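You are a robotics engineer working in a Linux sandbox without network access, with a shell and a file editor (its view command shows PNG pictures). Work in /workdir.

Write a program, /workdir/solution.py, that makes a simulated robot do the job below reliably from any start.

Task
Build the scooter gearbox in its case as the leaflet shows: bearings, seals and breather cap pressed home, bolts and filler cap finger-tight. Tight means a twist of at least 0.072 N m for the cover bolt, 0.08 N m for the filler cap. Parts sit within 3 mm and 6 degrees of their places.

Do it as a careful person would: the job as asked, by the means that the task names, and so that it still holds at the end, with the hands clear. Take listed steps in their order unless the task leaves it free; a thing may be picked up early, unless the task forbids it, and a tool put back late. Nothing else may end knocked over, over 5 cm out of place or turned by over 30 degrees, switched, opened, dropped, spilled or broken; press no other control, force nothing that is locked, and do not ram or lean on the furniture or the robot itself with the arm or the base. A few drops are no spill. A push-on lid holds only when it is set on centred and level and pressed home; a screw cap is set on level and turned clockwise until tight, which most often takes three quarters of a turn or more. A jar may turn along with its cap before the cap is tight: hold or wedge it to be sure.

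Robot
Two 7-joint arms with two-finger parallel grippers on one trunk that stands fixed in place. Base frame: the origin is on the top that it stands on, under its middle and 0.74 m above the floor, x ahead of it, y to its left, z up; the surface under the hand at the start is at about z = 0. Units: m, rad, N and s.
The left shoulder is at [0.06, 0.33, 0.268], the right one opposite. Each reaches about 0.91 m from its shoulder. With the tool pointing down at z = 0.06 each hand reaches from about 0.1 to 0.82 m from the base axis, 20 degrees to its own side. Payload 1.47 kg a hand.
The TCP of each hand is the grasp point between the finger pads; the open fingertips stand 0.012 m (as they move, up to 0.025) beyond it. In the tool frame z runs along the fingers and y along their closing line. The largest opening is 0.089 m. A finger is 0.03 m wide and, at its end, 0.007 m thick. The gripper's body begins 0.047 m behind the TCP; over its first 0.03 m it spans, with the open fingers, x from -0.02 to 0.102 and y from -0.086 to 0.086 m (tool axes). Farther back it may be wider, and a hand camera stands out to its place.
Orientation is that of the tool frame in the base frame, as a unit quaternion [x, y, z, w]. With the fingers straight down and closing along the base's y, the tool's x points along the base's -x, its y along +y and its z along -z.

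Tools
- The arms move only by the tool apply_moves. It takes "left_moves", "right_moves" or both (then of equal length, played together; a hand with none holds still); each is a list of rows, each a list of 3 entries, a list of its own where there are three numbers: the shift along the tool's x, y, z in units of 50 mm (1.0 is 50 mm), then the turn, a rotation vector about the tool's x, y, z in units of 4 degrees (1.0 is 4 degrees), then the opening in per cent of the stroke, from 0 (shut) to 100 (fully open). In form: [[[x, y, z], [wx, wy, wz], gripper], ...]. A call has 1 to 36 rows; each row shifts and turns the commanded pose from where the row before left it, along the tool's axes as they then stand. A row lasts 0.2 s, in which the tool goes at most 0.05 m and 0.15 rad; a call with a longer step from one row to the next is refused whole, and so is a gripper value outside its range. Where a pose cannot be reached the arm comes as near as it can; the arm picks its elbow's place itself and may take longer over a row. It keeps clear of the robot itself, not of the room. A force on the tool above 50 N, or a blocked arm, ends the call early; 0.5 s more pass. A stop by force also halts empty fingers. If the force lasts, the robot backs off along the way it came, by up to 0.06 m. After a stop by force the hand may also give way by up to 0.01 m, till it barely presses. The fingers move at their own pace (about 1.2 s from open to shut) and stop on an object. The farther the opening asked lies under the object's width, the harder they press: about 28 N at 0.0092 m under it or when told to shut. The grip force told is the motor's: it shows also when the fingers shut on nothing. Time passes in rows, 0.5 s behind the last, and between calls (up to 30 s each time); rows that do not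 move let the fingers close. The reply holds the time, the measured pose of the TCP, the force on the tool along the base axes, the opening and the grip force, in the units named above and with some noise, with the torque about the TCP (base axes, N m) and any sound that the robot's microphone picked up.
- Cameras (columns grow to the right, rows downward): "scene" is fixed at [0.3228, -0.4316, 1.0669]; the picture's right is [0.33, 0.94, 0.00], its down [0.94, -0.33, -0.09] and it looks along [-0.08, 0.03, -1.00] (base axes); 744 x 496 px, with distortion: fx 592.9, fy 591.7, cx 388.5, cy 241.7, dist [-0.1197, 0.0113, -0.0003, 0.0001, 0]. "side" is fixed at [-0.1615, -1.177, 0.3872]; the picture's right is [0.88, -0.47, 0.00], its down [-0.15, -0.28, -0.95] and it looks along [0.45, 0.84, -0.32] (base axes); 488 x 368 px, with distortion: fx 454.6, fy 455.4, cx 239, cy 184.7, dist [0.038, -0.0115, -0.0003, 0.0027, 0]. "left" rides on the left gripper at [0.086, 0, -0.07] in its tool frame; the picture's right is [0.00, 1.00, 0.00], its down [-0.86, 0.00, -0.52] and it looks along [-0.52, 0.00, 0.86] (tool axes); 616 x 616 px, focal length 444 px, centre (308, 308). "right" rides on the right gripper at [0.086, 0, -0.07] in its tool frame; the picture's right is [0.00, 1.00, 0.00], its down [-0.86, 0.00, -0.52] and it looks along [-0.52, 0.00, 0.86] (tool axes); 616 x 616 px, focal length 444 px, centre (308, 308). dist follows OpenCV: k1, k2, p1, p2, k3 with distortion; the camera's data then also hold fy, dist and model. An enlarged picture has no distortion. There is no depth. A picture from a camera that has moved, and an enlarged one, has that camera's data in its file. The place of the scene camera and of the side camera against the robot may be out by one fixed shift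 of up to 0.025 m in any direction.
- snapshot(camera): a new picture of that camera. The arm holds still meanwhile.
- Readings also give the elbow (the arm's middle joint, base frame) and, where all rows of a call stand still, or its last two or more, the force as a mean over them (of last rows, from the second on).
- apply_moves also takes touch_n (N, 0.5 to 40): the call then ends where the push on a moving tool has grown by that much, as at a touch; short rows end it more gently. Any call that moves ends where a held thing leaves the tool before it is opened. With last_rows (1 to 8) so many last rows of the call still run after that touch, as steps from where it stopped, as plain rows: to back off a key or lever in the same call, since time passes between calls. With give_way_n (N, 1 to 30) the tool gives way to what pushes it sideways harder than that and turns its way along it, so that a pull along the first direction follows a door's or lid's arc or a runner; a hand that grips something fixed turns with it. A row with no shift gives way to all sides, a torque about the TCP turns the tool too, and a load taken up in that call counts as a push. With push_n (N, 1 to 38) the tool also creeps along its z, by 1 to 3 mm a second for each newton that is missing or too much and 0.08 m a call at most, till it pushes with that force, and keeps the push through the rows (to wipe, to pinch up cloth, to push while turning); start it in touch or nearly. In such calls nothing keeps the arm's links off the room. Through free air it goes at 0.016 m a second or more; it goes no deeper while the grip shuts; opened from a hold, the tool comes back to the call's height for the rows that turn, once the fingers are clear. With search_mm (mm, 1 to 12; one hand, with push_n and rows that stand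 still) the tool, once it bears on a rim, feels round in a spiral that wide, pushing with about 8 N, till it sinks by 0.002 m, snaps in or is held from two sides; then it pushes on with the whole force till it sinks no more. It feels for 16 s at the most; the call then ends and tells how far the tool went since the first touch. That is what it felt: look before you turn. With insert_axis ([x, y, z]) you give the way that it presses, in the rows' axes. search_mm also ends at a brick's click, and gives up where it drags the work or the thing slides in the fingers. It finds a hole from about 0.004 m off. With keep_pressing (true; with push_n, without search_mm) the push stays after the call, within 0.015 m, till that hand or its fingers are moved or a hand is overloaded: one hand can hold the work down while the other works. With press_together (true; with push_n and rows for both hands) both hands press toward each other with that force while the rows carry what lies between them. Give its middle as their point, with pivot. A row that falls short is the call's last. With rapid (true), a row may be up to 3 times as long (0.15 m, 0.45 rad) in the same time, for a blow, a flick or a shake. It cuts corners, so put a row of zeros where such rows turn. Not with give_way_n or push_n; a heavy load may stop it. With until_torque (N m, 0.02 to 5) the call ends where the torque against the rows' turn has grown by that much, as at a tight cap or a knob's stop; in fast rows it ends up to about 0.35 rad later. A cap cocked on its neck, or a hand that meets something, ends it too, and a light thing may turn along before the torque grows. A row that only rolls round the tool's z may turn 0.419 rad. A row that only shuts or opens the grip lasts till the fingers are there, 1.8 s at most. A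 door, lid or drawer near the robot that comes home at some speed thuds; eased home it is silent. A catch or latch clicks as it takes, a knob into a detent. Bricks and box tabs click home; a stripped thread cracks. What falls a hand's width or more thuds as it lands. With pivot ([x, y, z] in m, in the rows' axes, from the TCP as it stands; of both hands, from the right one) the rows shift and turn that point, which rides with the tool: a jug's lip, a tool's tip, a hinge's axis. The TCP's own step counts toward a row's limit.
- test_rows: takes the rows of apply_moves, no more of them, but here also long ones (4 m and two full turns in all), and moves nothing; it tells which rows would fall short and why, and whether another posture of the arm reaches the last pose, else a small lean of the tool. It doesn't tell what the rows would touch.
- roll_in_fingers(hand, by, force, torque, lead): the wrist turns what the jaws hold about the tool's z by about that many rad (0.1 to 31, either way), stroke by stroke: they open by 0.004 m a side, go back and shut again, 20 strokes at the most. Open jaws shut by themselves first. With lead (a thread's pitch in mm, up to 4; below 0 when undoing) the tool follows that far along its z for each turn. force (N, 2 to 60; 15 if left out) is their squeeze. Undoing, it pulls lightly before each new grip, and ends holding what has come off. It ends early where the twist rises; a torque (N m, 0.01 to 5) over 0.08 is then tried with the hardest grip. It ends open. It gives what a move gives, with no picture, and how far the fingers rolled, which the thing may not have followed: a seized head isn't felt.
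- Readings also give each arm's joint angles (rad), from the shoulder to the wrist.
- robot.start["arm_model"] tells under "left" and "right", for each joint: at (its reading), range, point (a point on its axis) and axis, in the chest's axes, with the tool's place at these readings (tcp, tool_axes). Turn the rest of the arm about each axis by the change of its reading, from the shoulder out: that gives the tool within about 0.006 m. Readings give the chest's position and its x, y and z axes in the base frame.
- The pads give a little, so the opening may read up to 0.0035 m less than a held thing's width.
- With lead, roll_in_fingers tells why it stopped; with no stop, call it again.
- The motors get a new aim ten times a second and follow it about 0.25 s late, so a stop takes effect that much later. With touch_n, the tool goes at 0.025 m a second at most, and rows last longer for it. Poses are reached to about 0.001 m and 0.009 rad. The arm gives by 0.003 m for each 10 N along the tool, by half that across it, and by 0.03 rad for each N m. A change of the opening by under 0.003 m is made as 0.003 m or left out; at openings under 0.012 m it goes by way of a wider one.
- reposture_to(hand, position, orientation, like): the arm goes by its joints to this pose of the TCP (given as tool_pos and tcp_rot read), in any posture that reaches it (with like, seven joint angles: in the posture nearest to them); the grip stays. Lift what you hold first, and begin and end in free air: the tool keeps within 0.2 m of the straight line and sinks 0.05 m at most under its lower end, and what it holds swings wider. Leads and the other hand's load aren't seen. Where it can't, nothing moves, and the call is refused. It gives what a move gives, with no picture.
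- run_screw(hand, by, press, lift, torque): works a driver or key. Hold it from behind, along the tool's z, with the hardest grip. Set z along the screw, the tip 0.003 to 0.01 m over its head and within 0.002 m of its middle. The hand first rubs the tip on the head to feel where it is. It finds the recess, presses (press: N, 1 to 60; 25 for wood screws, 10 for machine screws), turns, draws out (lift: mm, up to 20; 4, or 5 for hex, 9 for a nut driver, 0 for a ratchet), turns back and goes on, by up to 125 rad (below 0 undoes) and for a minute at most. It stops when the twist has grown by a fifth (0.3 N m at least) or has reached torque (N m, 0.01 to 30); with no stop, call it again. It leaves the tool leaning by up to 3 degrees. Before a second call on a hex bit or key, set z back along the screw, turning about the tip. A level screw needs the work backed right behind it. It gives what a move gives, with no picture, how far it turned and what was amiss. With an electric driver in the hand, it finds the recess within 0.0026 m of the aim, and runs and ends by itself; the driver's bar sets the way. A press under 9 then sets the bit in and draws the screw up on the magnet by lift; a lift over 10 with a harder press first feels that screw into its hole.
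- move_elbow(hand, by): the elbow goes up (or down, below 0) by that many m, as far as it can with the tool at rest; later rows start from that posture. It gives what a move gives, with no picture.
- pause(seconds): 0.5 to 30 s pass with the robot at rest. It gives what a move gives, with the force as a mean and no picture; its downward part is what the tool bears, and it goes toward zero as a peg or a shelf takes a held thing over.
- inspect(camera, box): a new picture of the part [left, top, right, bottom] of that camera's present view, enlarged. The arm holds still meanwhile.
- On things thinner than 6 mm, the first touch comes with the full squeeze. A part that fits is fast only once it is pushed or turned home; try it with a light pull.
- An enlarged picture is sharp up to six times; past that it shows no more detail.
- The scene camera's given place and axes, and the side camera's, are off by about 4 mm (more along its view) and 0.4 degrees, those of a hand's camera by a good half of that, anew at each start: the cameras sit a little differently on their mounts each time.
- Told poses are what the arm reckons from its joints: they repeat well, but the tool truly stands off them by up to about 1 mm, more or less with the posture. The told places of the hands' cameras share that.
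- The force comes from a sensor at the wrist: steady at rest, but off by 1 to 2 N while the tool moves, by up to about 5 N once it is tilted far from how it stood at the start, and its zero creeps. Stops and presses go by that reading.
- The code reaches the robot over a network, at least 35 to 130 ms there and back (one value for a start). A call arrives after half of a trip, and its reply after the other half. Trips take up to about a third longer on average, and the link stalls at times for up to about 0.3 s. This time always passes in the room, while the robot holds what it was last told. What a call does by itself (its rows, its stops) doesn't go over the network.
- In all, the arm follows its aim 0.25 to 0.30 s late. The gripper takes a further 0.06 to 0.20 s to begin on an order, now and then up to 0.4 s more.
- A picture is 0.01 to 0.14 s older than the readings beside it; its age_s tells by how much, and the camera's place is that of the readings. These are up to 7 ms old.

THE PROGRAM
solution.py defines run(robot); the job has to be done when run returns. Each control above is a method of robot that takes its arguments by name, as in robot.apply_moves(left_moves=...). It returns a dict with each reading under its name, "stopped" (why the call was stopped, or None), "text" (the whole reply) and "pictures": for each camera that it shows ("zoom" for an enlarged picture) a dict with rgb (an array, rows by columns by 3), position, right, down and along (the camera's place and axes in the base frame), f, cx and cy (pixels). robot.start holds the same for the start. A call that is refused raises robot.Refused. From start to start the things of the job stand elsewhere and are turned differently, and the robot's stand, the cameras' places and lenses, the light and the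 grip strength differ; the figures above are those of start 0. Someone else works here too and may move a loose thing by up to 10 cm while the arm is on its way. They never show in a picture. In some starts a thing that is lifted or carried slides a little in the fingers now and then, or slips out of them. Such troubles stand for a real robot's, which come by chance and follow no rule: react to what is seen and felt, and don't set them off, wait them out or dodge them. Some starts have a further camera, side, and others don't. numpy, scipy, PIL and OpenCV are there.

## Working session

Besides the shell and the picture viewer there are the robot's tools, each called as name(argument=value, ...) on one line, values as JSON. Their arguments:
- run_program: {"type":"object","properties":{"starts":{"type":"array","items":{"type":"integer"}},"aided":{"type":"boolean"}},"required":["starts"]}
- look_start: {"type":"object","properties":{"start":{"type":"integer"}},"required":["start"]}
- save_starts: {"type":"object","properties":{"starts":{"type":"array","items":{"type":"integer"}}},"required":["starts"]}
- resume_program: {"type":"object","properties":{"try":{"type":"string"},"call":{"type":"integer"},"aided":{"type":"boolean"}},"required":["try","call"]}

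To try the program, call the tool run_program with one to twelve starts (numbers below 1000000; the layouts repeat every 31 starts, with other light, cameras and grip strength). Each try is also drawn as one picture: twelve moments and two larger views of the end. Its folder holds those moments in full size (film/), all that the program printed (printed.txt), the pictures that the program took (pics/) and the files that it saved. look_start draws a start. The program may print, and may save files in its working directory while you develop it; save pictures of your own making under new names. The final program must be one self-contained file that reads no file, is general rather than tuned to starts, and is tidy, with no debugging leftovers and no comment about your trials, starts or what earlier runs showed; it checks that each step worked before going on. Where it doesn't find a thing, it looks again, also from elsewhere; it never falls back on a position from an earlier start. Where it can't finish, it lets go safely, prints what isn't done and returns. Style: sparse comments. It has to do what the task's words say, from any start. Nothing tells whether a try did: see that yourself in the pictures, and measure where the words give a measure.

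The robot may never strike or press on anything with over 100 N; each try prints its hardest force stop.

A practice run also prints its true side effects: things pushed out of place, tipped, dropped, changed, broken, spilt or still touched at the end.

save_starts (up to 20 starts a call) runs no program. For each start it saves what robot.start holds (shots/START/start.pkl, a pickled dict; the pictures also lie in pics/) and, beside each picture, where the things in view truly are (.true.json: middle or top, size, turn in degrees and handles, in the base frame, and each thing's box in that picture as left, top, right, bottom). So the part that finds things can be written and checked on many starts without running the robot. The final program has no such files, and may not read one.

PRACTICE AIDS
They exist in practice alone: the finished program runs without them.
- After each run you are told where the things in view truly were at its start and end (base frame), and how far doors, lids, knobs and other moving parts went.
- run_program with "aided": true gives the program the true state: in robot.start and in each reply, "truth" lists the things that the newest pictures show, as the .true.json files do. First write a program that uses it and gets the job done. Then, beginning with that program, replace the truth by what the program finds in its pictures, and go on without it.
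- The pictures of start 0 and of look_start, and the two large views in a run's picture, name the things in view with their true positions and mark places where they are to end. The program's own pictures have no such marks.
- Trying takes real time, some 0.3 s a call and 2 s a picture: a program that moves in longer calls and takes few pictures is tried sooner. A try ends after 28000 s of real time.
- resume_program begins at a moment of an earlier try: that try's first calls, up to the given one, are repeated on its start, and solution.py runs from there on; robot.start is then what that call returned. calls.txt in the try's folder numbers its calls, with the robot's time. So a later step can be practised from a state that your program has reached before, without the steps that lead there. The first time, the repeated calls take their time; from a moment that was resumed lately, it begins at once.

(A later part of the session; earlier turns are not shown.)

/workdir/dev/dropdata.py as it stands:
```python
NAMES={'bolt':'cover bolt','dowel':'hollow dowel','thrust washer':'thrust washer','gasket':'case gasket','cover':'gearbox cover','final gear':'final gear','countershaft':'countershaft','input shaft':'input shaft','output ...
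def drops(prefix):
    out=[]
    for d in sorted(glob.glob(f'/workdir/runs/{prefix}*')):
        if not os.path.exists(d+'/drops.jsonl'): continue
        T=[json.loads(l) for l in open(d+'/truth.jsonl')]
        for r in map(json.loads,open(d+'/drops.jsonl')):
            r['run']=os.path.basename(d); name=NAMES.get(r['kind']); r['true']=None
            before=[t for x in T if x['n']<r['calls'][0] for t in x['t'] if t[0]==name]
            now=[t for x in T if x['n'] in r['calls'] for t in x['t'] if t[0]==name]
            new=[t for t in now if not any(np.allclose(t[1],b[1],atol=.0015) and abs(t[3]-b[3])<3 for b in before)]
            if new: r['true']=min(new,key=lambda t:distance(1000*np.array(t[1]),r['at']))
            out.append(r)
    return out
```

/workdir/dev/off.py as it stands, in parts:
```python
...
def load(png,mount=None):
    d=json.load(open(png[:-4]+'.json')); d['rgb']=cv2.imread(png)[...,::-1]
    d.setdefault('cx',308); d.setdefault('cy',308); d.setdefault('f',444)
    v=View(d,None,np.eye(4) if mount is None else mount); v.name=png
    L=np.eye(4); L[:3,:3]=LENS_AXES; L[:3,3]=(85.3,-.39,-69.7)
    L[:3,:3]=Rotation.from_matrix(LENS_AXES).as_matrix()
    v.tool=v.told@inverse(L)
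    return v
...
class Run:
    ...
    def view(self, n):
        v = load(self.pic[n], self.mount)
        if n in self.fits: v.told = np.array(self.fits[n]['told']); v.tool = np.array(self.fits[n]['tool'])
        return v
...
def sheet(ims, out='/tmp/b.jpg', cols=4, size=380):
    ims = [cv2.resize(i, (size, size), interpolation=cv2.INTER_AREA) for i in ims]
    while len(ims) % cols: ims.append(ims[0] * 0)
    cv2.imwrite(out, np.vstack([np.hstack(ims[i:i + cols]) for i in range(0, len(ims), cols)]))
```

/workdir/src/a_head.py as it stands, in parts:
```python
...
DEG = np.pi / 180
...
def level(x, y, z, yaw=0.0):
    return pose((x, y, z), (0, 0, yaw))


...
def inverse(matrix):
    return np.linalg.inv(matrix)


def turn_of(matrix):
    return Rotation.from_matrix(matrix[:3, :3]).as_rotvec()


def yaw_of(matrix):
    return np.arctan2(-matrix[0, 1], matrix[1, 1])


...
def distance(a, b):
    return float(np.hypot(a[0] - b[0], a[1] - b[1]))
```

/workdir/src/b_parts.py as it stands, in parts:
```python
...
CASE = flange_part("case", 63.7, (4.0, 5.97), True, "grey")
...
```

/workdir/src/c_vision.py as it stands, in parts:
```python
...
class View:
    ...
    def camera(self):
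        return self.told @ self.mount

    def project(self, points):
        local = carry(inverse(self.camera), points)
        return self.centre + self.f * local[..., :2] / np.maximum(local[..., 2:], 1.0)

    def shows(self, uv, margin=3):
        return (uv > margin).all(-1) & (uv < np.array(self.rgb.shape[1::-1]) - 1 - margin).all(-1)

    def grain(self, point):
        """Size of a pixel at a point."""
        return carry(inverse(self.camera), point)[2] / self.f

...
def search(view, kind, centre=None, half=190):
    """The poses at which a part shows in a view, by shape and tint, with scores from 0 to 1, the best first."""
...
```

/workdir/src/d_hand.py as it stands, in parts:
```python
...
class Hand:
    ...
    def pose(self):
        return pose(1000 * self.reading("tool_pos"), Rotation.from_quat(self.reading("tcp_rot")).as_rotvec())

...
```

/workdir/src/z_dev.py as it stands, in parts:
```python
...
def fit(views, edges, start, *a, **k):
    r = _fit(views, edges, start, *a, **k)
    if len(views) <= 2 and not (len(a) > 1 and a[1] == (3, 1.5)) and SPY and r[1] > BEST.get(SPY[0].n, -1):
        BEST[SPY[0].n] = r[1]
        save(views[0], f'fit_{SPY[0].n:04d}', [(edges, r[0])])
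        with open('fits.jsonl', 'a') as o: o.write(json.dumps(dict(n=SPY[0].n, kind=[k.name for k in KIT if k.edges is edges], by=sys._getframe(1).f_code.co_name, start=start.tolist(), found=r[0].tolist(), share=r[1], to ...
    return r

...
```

View /tmp/b.jpg

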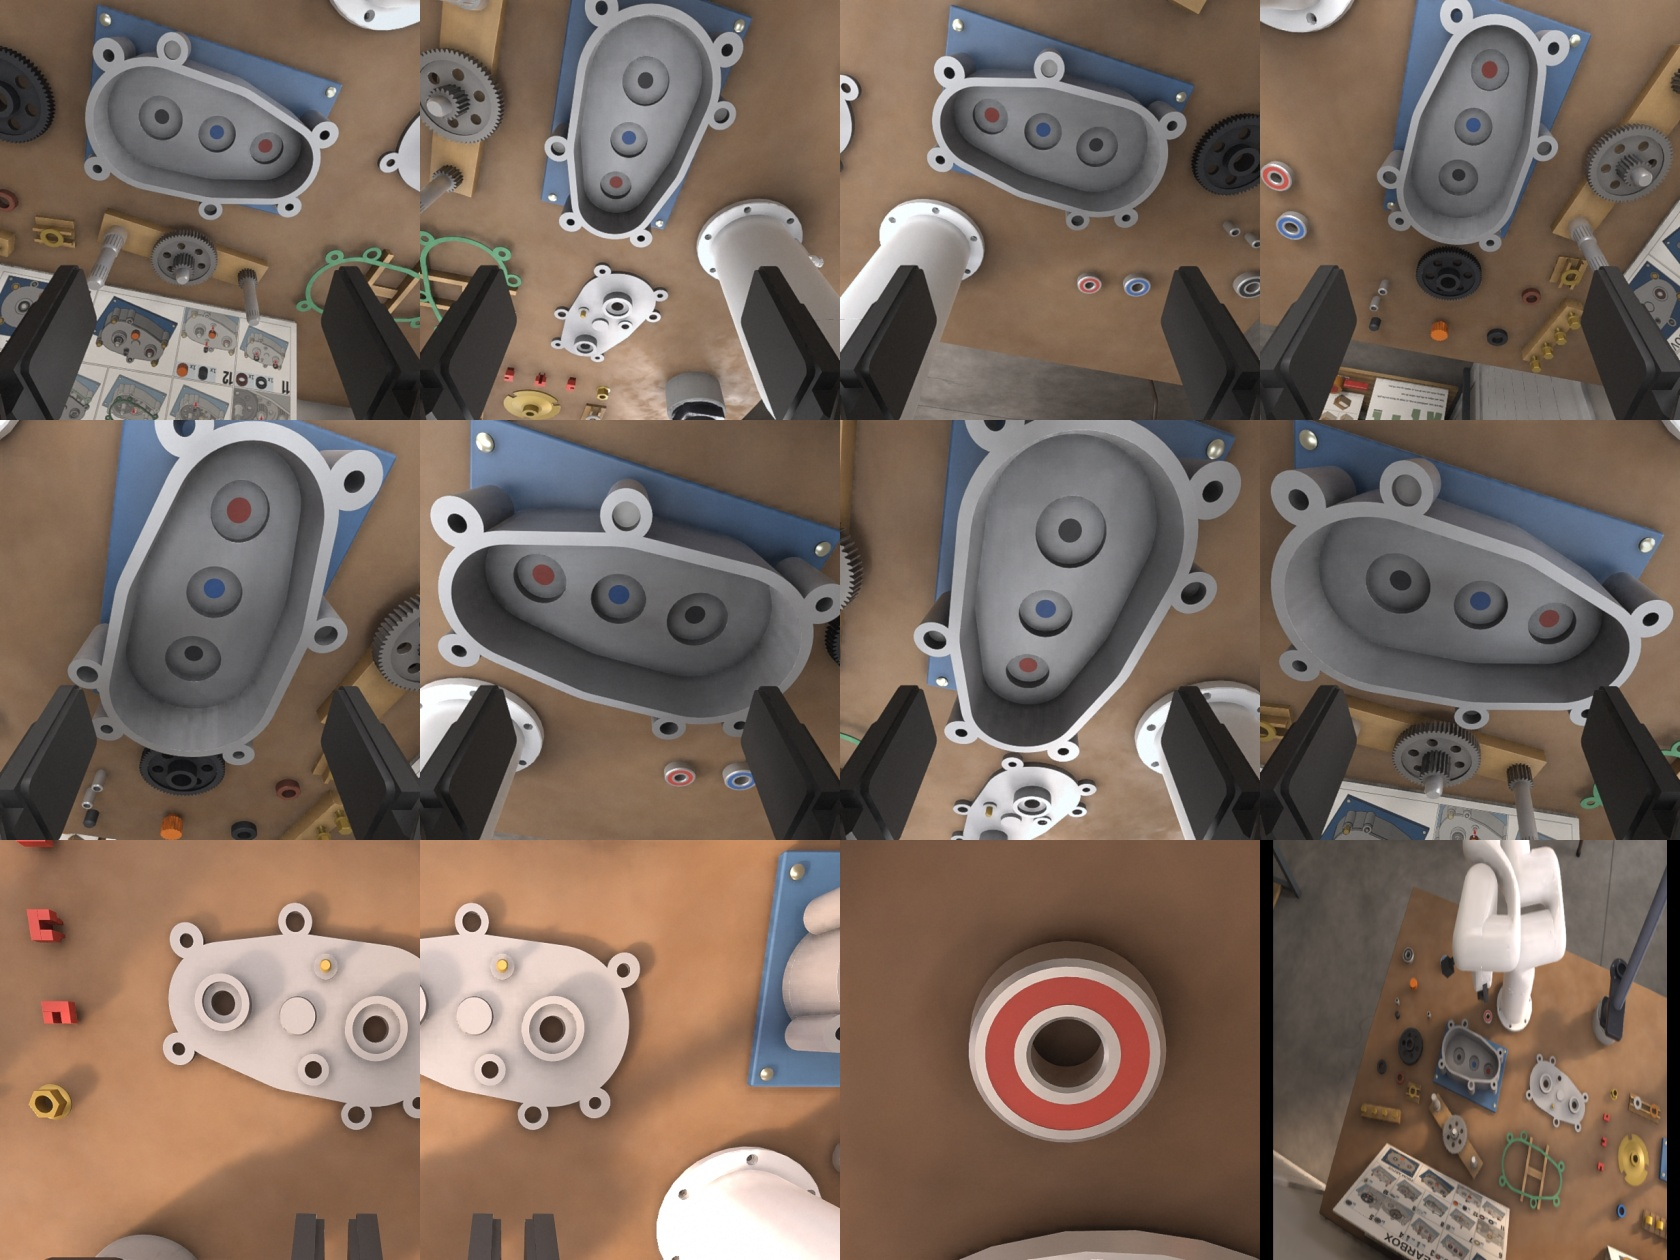

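```bash
cd /workdir && grep -h calibrated runs/03[1245]*/log.txt | awk '{print $2}' | sort | tr '\n' ' '; cat > dev/t15.py <<'EOF'
exec(open('/workdir/dev/off.py').read())
for run in sys.argv[1:]:
    P=[p for p in sorted(glob.glob(f'/workdir/runs/{run}/pics/*_right.png'))][1:9]
    mount=np.eye(4); views=[load(p,mount) for p in P]
    x,y=np.mean([v.tool[:2,3] for v in views],0)
    places=[pl for v in views[:4] for _,pl in search(v,CASE,level(x,y,CASE.top),30)[:1]]
    case0=level(*np.mean(places,0)[:2,3],CASE.top,yaw_of(places[0]))
    off=np.mean([(case0-p)[:3,3]@v.camera[:3,:3] for v,p in zip(views,places)],0)
    f0=views[0].f
    for label,cs,ms,fs in (('base',(5,5,.01,.005,.005,.03),(3,3,5,.01,.01,1e-6),1),('z',(5,5,2,.005,.005,.03),(3,3,5,.01,.01,1e-6),1),('yaw',(5,5,.01,.005,.005,.03),(3,3,5,.01,.01,.01),1),('f+',(5,5,.01,.005,.005,.03),(3,3,5,.01,.01,1e-6),1.005),('f-',(5,5,.01,.005,.005,.03),(3,3,5,.01,.01,1e-6),.995)):
        mount[:]=pose(off); case=case0
        for v in views: v.f=f0*fs
        for count,reaches in ((4,(3,2,1,.5)),(8,(1.5,1,.6))):
            case,share=fit(views[:count],CASE.edges,case,cs,reaches,ms)
        print(run,label,f0,round(share,2),case[:3,3],mount[:3,3],turn_of(mount)/DEG)
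        if label=='base':
            for v in views:
                p,s=fit([v],CASE.edges,case,(1,1,1,.002,.002,.005),(1,.5,.3)); print('    ',(p-case)[:3,3],round((yaw_of(p)-yaw_of(case))/DEG,2),round(s,2), round(fit([v],CASE.edges,case,(1e-3,)*3+(1e-6,)*3,(.6,))[1],2))
EOF
python dev/t15.py 035_start515 035_start514
```

```text
0.54 0.55 0.57 0.68 0.69 0.77 0.80 0.86 0.86 0.87 0.90 0.90 0.91 0.91 0.91 0.91 0.92 0.92 0.92 0.92 0.92 0.92 0.93 0.93 0.93 0.93 0.93 0.94 0.94 0.94 0.95 0.95 0.95 0.96 0.96 0.96 035_start515 base 443.6 0.57 [ 241.08 -430.44   63.7 ] [ 1.04 -1.44 -0.63] [-0.16 -0.27 -0.16]
     [-0.09 -1.93 -1.33] -0.03 0.98 0.24
     [ 0.05 -0.05 -1.04] -0.01 0.98 0.78
     [-0.18 -0.02 -0.82] 0.03 0.99 0.91
     [ 0.56 -0.26 -0.44] 0.03 0.98 0.7
     [0.13 0.06 0.33] 0.04 0.94 0.66
     [-0.29  0.83  0.26] 0.09 0.91 0.28
     [ 0.04  0.75 -0.55] 0.11 0.99 0.69
     [-0.1  -0.45 -0.75] 0.07 0.92 0.36
035_start515 z 443.6 0.58 [ 241.07 -430.49   73.27] [ 1.09  3.58 -8.76] [-0.14 -0.27 -0.16]
035_start515 yaw 443.6 0.56 [ 241.08 -430.44   63.7 ] [ 6.11 -1.14 -0.57] [-0.15 -1.99  2.57]
035_start515 f+ 443.6 0.56 [ 241.16 -430.13   63.7 ] [ 1.47 -1.34 -1.81] [-0.1  -0.39 -0.24]
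035_start515 f- 443.6 0.59 [ 241.07 -430.57   63.7 ] [ 0.94 -1.5   0.2 ] [-0.19 -0.24 -0.15]
035_start514 base 443.6 0.94 [ 240.19 -430.52   63.7 ] [ 0.85 -2.04  1.26] [0.16 0.02 0.01]
     [ 0.19  0.33 -0.26] -0.02 0.97 0.88
     [-0.02  0.07 -0.18] -0.01 0.97 0.97
     [ 0.02  0.17 -0.27] -0.01 0.99 0.98
     [ 0.05  0.13 -0.25] -0.0 0.97 0.97
     [ 0.04 -0.02 -0.21] -0.0 0.91 0.89
     [-0.06 -0.05  0.  ] 0.0 0.93 0.93
     [ 0.01 -0.04 -0.04] -0.02 0.98 0.98
     [-0.07 -0.04  0.15] -0.02 0.92 0.89
035_start514 z 443.6 0.94 [ 240.19 -430.52   67.  ] [ 0.86 -0.33 -1.57] [0.16 0.02 0.01]
035_start514 yaw 443.6 0.94 [ 240.19 -430.58   63.7 ] [-0.82 -2.02  1.26] [ 0.16  0.59 -0.94]
035_start514 f+ 443.6 0.92 [ 240.18 -430.53   63.7 ] [ 0.85 -1.92  0.5 ] [0.18 0.02 0.01]
035_start514 f- 443.6 0.94 [ 240.19 -430.51   63.7 ] [ 0.86 -2.15  2.05] [0.13 0.02 0.01]
```

```bash
cd /workdir && grep calibrated runs/03[1245]*/log.txt | awk '$3<0.85{print $1,$3}' | tr '\n' ' '; cat > dev/t15.py <<'EOF'
exec(open('/workdir/dev/off.py').read())
for run in sys.argv[1:]:
    P=[p for p in sorted(glob.glob(f'/workdir/runs/{run}/pics/*_right.png'))][1:9]
    mount=np.eye(4); views=[load(p,mount) for p in P]
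    x,y=np.mean([v.tool[:2,3] for v in views],0)
    places=[pl for v in views[:4] for _,pl in search(v,CASE,level(x,y,CASE.top),30)[:1]]
    case=level(*np.mean(places,0)[:2,3],CASE.top,yaw_of(places[0]))
    mount[:]=pose(np.mean([(case-p)[:3,3]@v.camera[:3,:3] for v,p in zip(views,places)],0))
    cs,ms=(5,5,.01,.01,.01,.03),(3,3,5,.01,.01,1e-6)
    case,share=fit(views[:4],CASE.edges,case,cs,(3,2,1,.5),ms)
    print(run,'high',round(share,2),case[:3,3],case[:2,2]/DEG,mount[:3,3],turn_of(mount)/DEG)
    for it in range(2):
        high=fit(views[:4],CASE.edges,case,cs,(2,1,.5))[0]
        case,s=fit(views[4:],CASE.edges,case,cs,(2,1,.5))
        for v in views[:4]: v.told=case@inverse(high)@v.told
        case,share=fit(views,CASE.edges,case,cs,(1.5,1,.6),ms)
        print('   ',round(s,2),round(share,2),case[:3,3],case[:2,2]/DEG,mount[:3,3],turn_of(mount)/DEG)
    print('   ',np.round([(fit([v],CASE.edges,case,(1,1,1,.002,.002,.005),(1,.5,.3))[0]-case)[:3,3] for v in views],1).tolist())
EOF
python dev/t15.py 035_start515 035_start514 $(grep calibrated runs/03[1245]*/log.txt | awk '$3<0.85 && $3>0.6{split($1,a,"/"); print a[2]}')
```

```text
runs/031_start313/log.txt: 0.68 runs/031_start339/log.txt: 0.77 runs/034_start500/log.txt: 0.69 runs/034_start503/log.txt: 0.80 runs/035_start515/log.txt: 0.57 runs/035_start515/log.txt: 0.54 runs/035_start515/log.txt: 0.55 035_start515 high 0.74 [ 241.3  -430.57   63.7 ] [-0.21  0.12] [-0.08 -1.69 -1.45] [-0.25 -0.08 -0.05]
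    0.29 0.6 [ 241.13 -430.05   63.69] [-0.52 -0.09] [ 1.3  -1.69 -1.13] [-0.22 -0.34 -0.2 ]
    0.49 0.62 [ 241.14 -430.04   63.69] [-0.47 -0.16] [ 1.43 -1.69 -1.1 ] [-0.22 -0.37 -0.22]
    [[-0.5, -1.9, -0.9], [-0.0, -0.1, -0.7], [-0.2, 0.3, -0.5], [0.2, 0.0, -0.1], [0.1, 0.0, 0.7], [-0.0, 0.4, 0.6], [-0.0, 0.0, -0.2], [-0.5, -0.8, -0.4]]
035_start514 high 0.97 [ 240.24 -430.35   63.7 ] [-0.08 -0.07] [ 0.75 -1.83  1.07] [0.19 0.04 0.02]
    0.91 0.95 [ 240.17 -430.56   63.79] [-0.08 -0.09] [ 0.87 -1.95  1.18] [0.17 0.02 0.01]
    0.93 0.95 [ 240.17 -430.56   63.8 ] [-0.08 -0.09] [ 0.87 -1.94  1.17] [0.17 0.02 0.01]
    [[0.1, 0.1, -0.2], [-0.1, -0.1, -0.1], [-0.0, 0.0, -0.2], [-0.0, -0.0, -0.1], [0.1, 0.0, -0.2], [-0.0, -0.0, -0.0], [0.0, 0.0, -0.0], [-0.1, 0.0, 0.1]]
031_start313 high 0.85 [ 239.18 -431.15   63.7 ] [0.23 0.13] [-0.97  0.81 -6.51] [0.19 0.31 0.19]
    0.35 0.77 [ 239.5  -430.88   63.74] [0.06 0.05] [ 0.02 -0.48 -6.22] [-0.05  0.13  0.08]
    0.8 0.82 [ 239.49 -430.84   63.75] [0.04 0.05] [ 0.06 -0.37 -6.22] [-0.01  0.12  0.08]
    [[-0.3, -0.0, -0.6], [0.0, 0.1, -0.3], [0.0, 0.1, -0.2], [0.4, -0.4, 0.1], [0.1, -0.3, 0.3], [0.1, -0.0, 0.3], [0.1, 0.1, 0.1], [-0.2, 0.1, -0.1]]
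031_start339 high 0.92 [ 240.39 -430.41   63.7 ] [-0.12  0.06] [ 0.11  0.46 -4.77] [-0.28 -0.05 -0.03]
    0.8 0.88 [ 240.33 -430.43   63.72] [-0.05  0.07] [-0.35  0.4  -4.67] [-0.29  0.04  0.02]
    0.85 0.88 [ 240.33 -430.42   63.72] [-0.05  0.08] [-0.36  0.4  -4.66] [-0.29  0.04  0.02]
    [[0.1, 0.2, 0.2], [0.0, -0.0, -0.0], [-0.0, -0.3, -0.1], [-0.2, 0.0, -0.1], [-0.1, 0.2, 0.1], [0.1, -0.2, 0.1], [-0.1, 0.1, -0.2], [0.1, -0.2, 0.2]]
034_start500 high 0.75 [ 240.68 -431.64   63.7 ] [-0.07  0.41] [-2.7   1.15 -3.62] [-0.05  0.26  0.16]
    0.41 0.64 [ 240.56 -431.92   63.73] [-0.12 -0.05] [-1.2   1.21 -3.01] [ 0.03 -0.01 -0.  ]
    0.57 0.67 [ 240.75 -431.65   63.76] [-0.14 -0.07] [-0.47  0.85 -3.07] [-0.03 -0.15 -0.09]
    [[-1.4, -0.8, -0.9], [-0.4, -0.2, -0.4], [-0.0, -0.0, -0.3], [-0.0, -0.3, -0.4], [0.2, -0.0, 0.1], [-0.0, 0.2, -0.0], [0.0, 0.4, -0.0], [-0.7, 0.0, -0.5]]
034_start503 high 0.94 [ 240.11 -429.55   63.7 ] [ 0.07 -0.17] [0.63 1.86 1.06] [-0.06  0.01  0.  ]
    0.54 0.82 [ 239.99 -429.75   63.77] [ 0.23 -0.03] [-0.49  1.26  1.2 ] [-0.18  0.22  0.13]
    0.75 0.84 [ 239.99 -429.79   63.78] [ 0.23 -0.03] [-0.47  1.28  1.21] [-0.17  0.21  0.13]
    [[0.2, 0.4, -0.1], [0.0, -0.0, -0.1], [0.0, -0.1, -0.2], [-0.3, -0.1, -0.1], [-0.5, 0.1, 0.0], [0.1, -0.2, 0.2], [-0.0, -0.1, 0.2], [0.1, -0.0, 0.2]]
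```

```bash
cd /workdir && python - <<'EOF'
exec(open('/workdir/dev/off.py').read()); exec(open('/workdir/dev/dropdata.py').read())
D=drops('035'); ims=[]
for r in sorted(D,key=lambda r:r['n']):
    t=r['true']
    print(r['run'][-3:],r['n'],r['kind'],np.round(r['at']).astype(int), (np.round(1000*np.array(t[1])).astype(int).tolist(),'tilt',t[3],'d',round(distance(1000*np.array(t[1]),r['at']))) if t else None)
    if t and (r['n'] in (3,4) and t[3]>10 or r['n'] in (1,2,5) and t[3]>12):
        R=Run(r['run']); c=1000*np.array(t[1])
        vs=[R.view(n) for n in r['calls']]
        for v in (vs[0],vs[2],vs[1],vs[3]):
            u=v.project(c); h=58/v.grain(c)
            if v.shows(u,h*.6):
                M=np.array([[h/190,0,u[0]-h],[0,h/190,u[1]-h]]); im=cv2.warpAffine(np.ascontiguousarray(v.rgb[...,::-1]),M,(380,380),flags=cv2.WARP_INVERSE_MAP|cv2.INTER_CUBIC)
                cv2.putText(im,f"{r['run'][-3:]} {r['kind']} {t[3]}",(5,18),0,.55,(0,255,255),1); ims.append(im); break
sheet(ims,cols=5,size=380)
EOF
```

```text
510 0 small bearing [ 218 -483  125] ([189, -577, 5], 'tilt', 0, 'd', 98)
512 0 small bearing [ 221 -500  125] ([143, -512, 5], 'tilt', 0, 'd', 79)
513 0 small bearing [ 181 -560  125] ([151, -580, 5], 'tilt', 0, 'd', 36)
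510 1 medium bearing [ 254 -509  125] ([205, -566, 13], 'tilt', 29, 'd', 75)
512 1 medium bearing [ 230 -696  125] ([214, -718, 6], 'tilt', 0, 'd', 27)
513 1 medium bearing [  94 -601  125] ([25, -620, 6], 'tilt', 0, 'd', 72)
510 2 large bearing [ 290 -476   72] ([290, -477, 26], 'tilt', 12, 'd', 1)
512 2 large bearing [ 290 -478   59] ([290, -477, 23], 'tilt', 0, 'd', 1)
513 2 large bearing [ 163 -645  126] ([102, -695, 6], 'tilt', 0, 'd', 79)
510 3 output shaft [ 290 -477  117] ([289, -477, 74], 'tilt', 1, 'd', 1)
512 3 output shaft [ 290 -477  121] ([290, -477, 67], 'tilt', 0, 'd', 0)
513 3 output shaft [ 240 -476  121] ([236, -475, 62], 'tilt', 0, 'd', 4)
514 3 output shaft [ 240 -478  119] ([240, -477, 66], 'tilt', 0, 'd', 1)
517 3 output shaft [ 290 -477  118] ([290, -477, 66], 'tilt', 0, 'd', 0)
510 4 input shaft [ 290 -372  157] ([410, -329, 18], 'tilt', 76, 'd', 127)
512 4 input shaft [ 435 -339  158] ([411, -318, 13], 'tilt', 100, 'd', 32)
513 4 input shaft [ 370 -353  157] ([599, -312, 10], 'tilt', 93, 'd', 233)
514 4 input shaft [ 240 -373  106] ([240, -373, 59], 'tilt', 0, 'd', 0)
517 4 input shaft [ 289 -372  121] ([274, -386, 34], 'tilt', 91, 'd', 21)
510 5 countershaft [ 291 -423  102] ([290, -420, 44], 'tilt', 7, 'd', 3)
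511 5 countershaft [ 240 -423  106] ([240, -423, 45], 'tilt', 0, 'd', 1)
512 5 countershaft [ 290 -423  104] ([288, -422, 43], 'tilt', 4, 'd', 2)
513 5 countershaft [ 239 -423  102] ([239, -423, 42], 'tilt', 0, 'd', 0)
514 5 countershaft [ 284 -433  146] ([363, -441, 26], 'tilt', 0, 'd', 79)
517 5 countershaft [ 290 -423  105] ([296, -426, 50], 'tilt', 17, 'd', 7)
510 6 final gear [ 290 -477  118] ([295, -481, 50], 'tilt', 15, 'd', 7)
511 6 final gear [ 259 -538  167] ([256, -623, 11], 'tilt', 0, 'd', 85)
512 6 final gear [ 289 -477  118] ([297, -473, 67], 'tilt', 10, 'd', 8)
513 6 final gear [ 241 -476  156] ([247, -481, 50], 'tilt', 22, 'd', 8)
514 6 final gear [ 240 -477  126] ([260, -594, 11], 'tilt', 0, 'd', 118)
517 6 final gear [ 290 -477  118] ([295, -483, 67], 'tilt', 19, 'd', 8)
```

View /tmp/b.jpg

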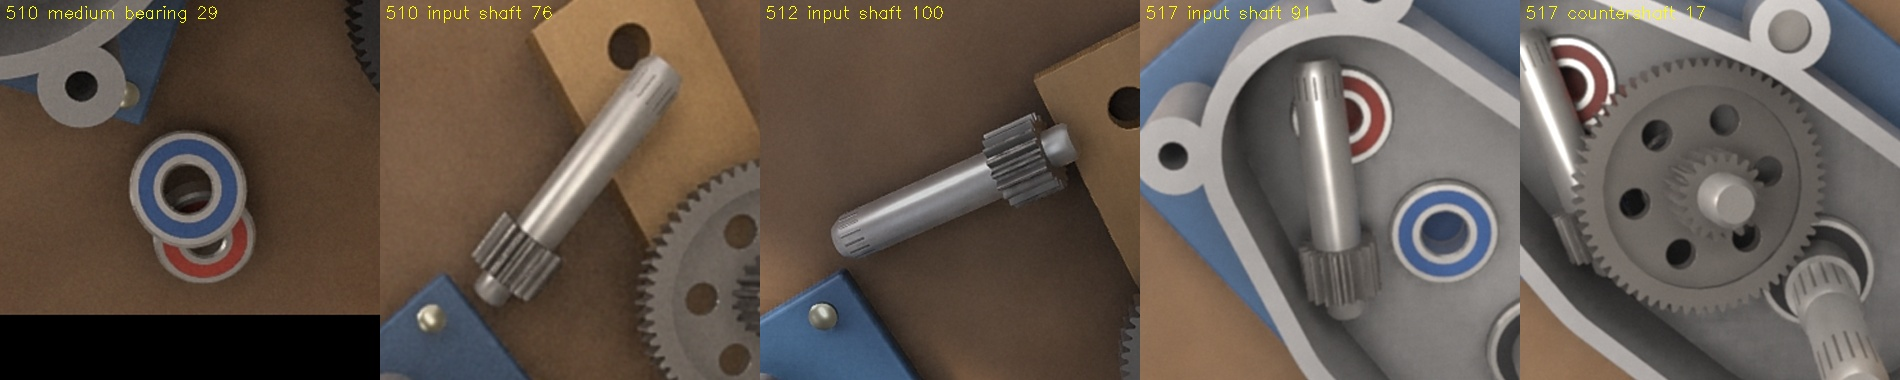

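```bash
cd /workdir && python - <<'EOF'
exec(open('/workdir/dev/off.py').read()); exec(open('/workdir/dev/dropdata.py').read())
D=drops('034'); ims=[]
def crop(v,c,half,label):
    u=v.project(c); h=half/v.grain(c)
    M=np.array([[h/190,0,u[0]-h],[0,h/190,u[1]-h]]); im=cv2.warpAffine(np.ascontiguousarray(v.rgb[...,::-1]),M,(380,380),flags=cv2.WARP_INVERSE_MAP|cv2.INTER_CUBIC)
    cv2.putText(im,label,(5,18),0,.55,(0,255,255),1); ims.append(im)
k=0
for r in sorted(D,key=lambda r:r['n']):
    t=r['true']
    if t and (r['kind']=='dowel' and t[3]>20 or r['kind']=='bolt' and t[3]>40 and r['n'] in (12,13) and r['first']==12 or r['kind']=='thrust washer' and (t[3]>5 or t[1][2]<.005) and r['run'][-1] in '367'):
        R=Run(r['run']); c=1000*np.array(t[1])
        vs=[R.view(n) for n in r['calls']]
        for v in (vs[0],vs[2],vs[1],vs[3]):
            if v.shows(v.project(c),40): crop(v,c,26,f"{r['run'][-3:]} {r['kind']} {t[3]}"); break
R=Run('034_start503'); r=[r for r in D if r['run']=='034_start503' and r['n']==19][0]
v=R.view(r['calls'][0]); im=np.ascontiguousarray(v.rgb[40:200,260:420,::-1]); ims.append(cv2.resize(im,(380,380),interpolation=cv2.INTER_CUBIC))
R=Run('034_start500'); r=[r for r in D if r['run']=='034_start500' and r['n']==19][0]
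v=R.view(r['calls'][0]); im=np.ascontiguousarray(v.rgb[0:100,490:590,::-1]); ims.append(cv2.resize(im,(380,380),interpolation=cv2.INTER_CUBIC))
R=Run('035_start517'); f=[f for f in R.fits.values() if f['kind']==['output shaft']]
for x in f[1:3]: ims.append(np.ascontiguousarray(R.view(x['n']).rgb[...,::-1]))
sheet(ims,cols=5,size=380)
EOF
```

```text
(no output)
```

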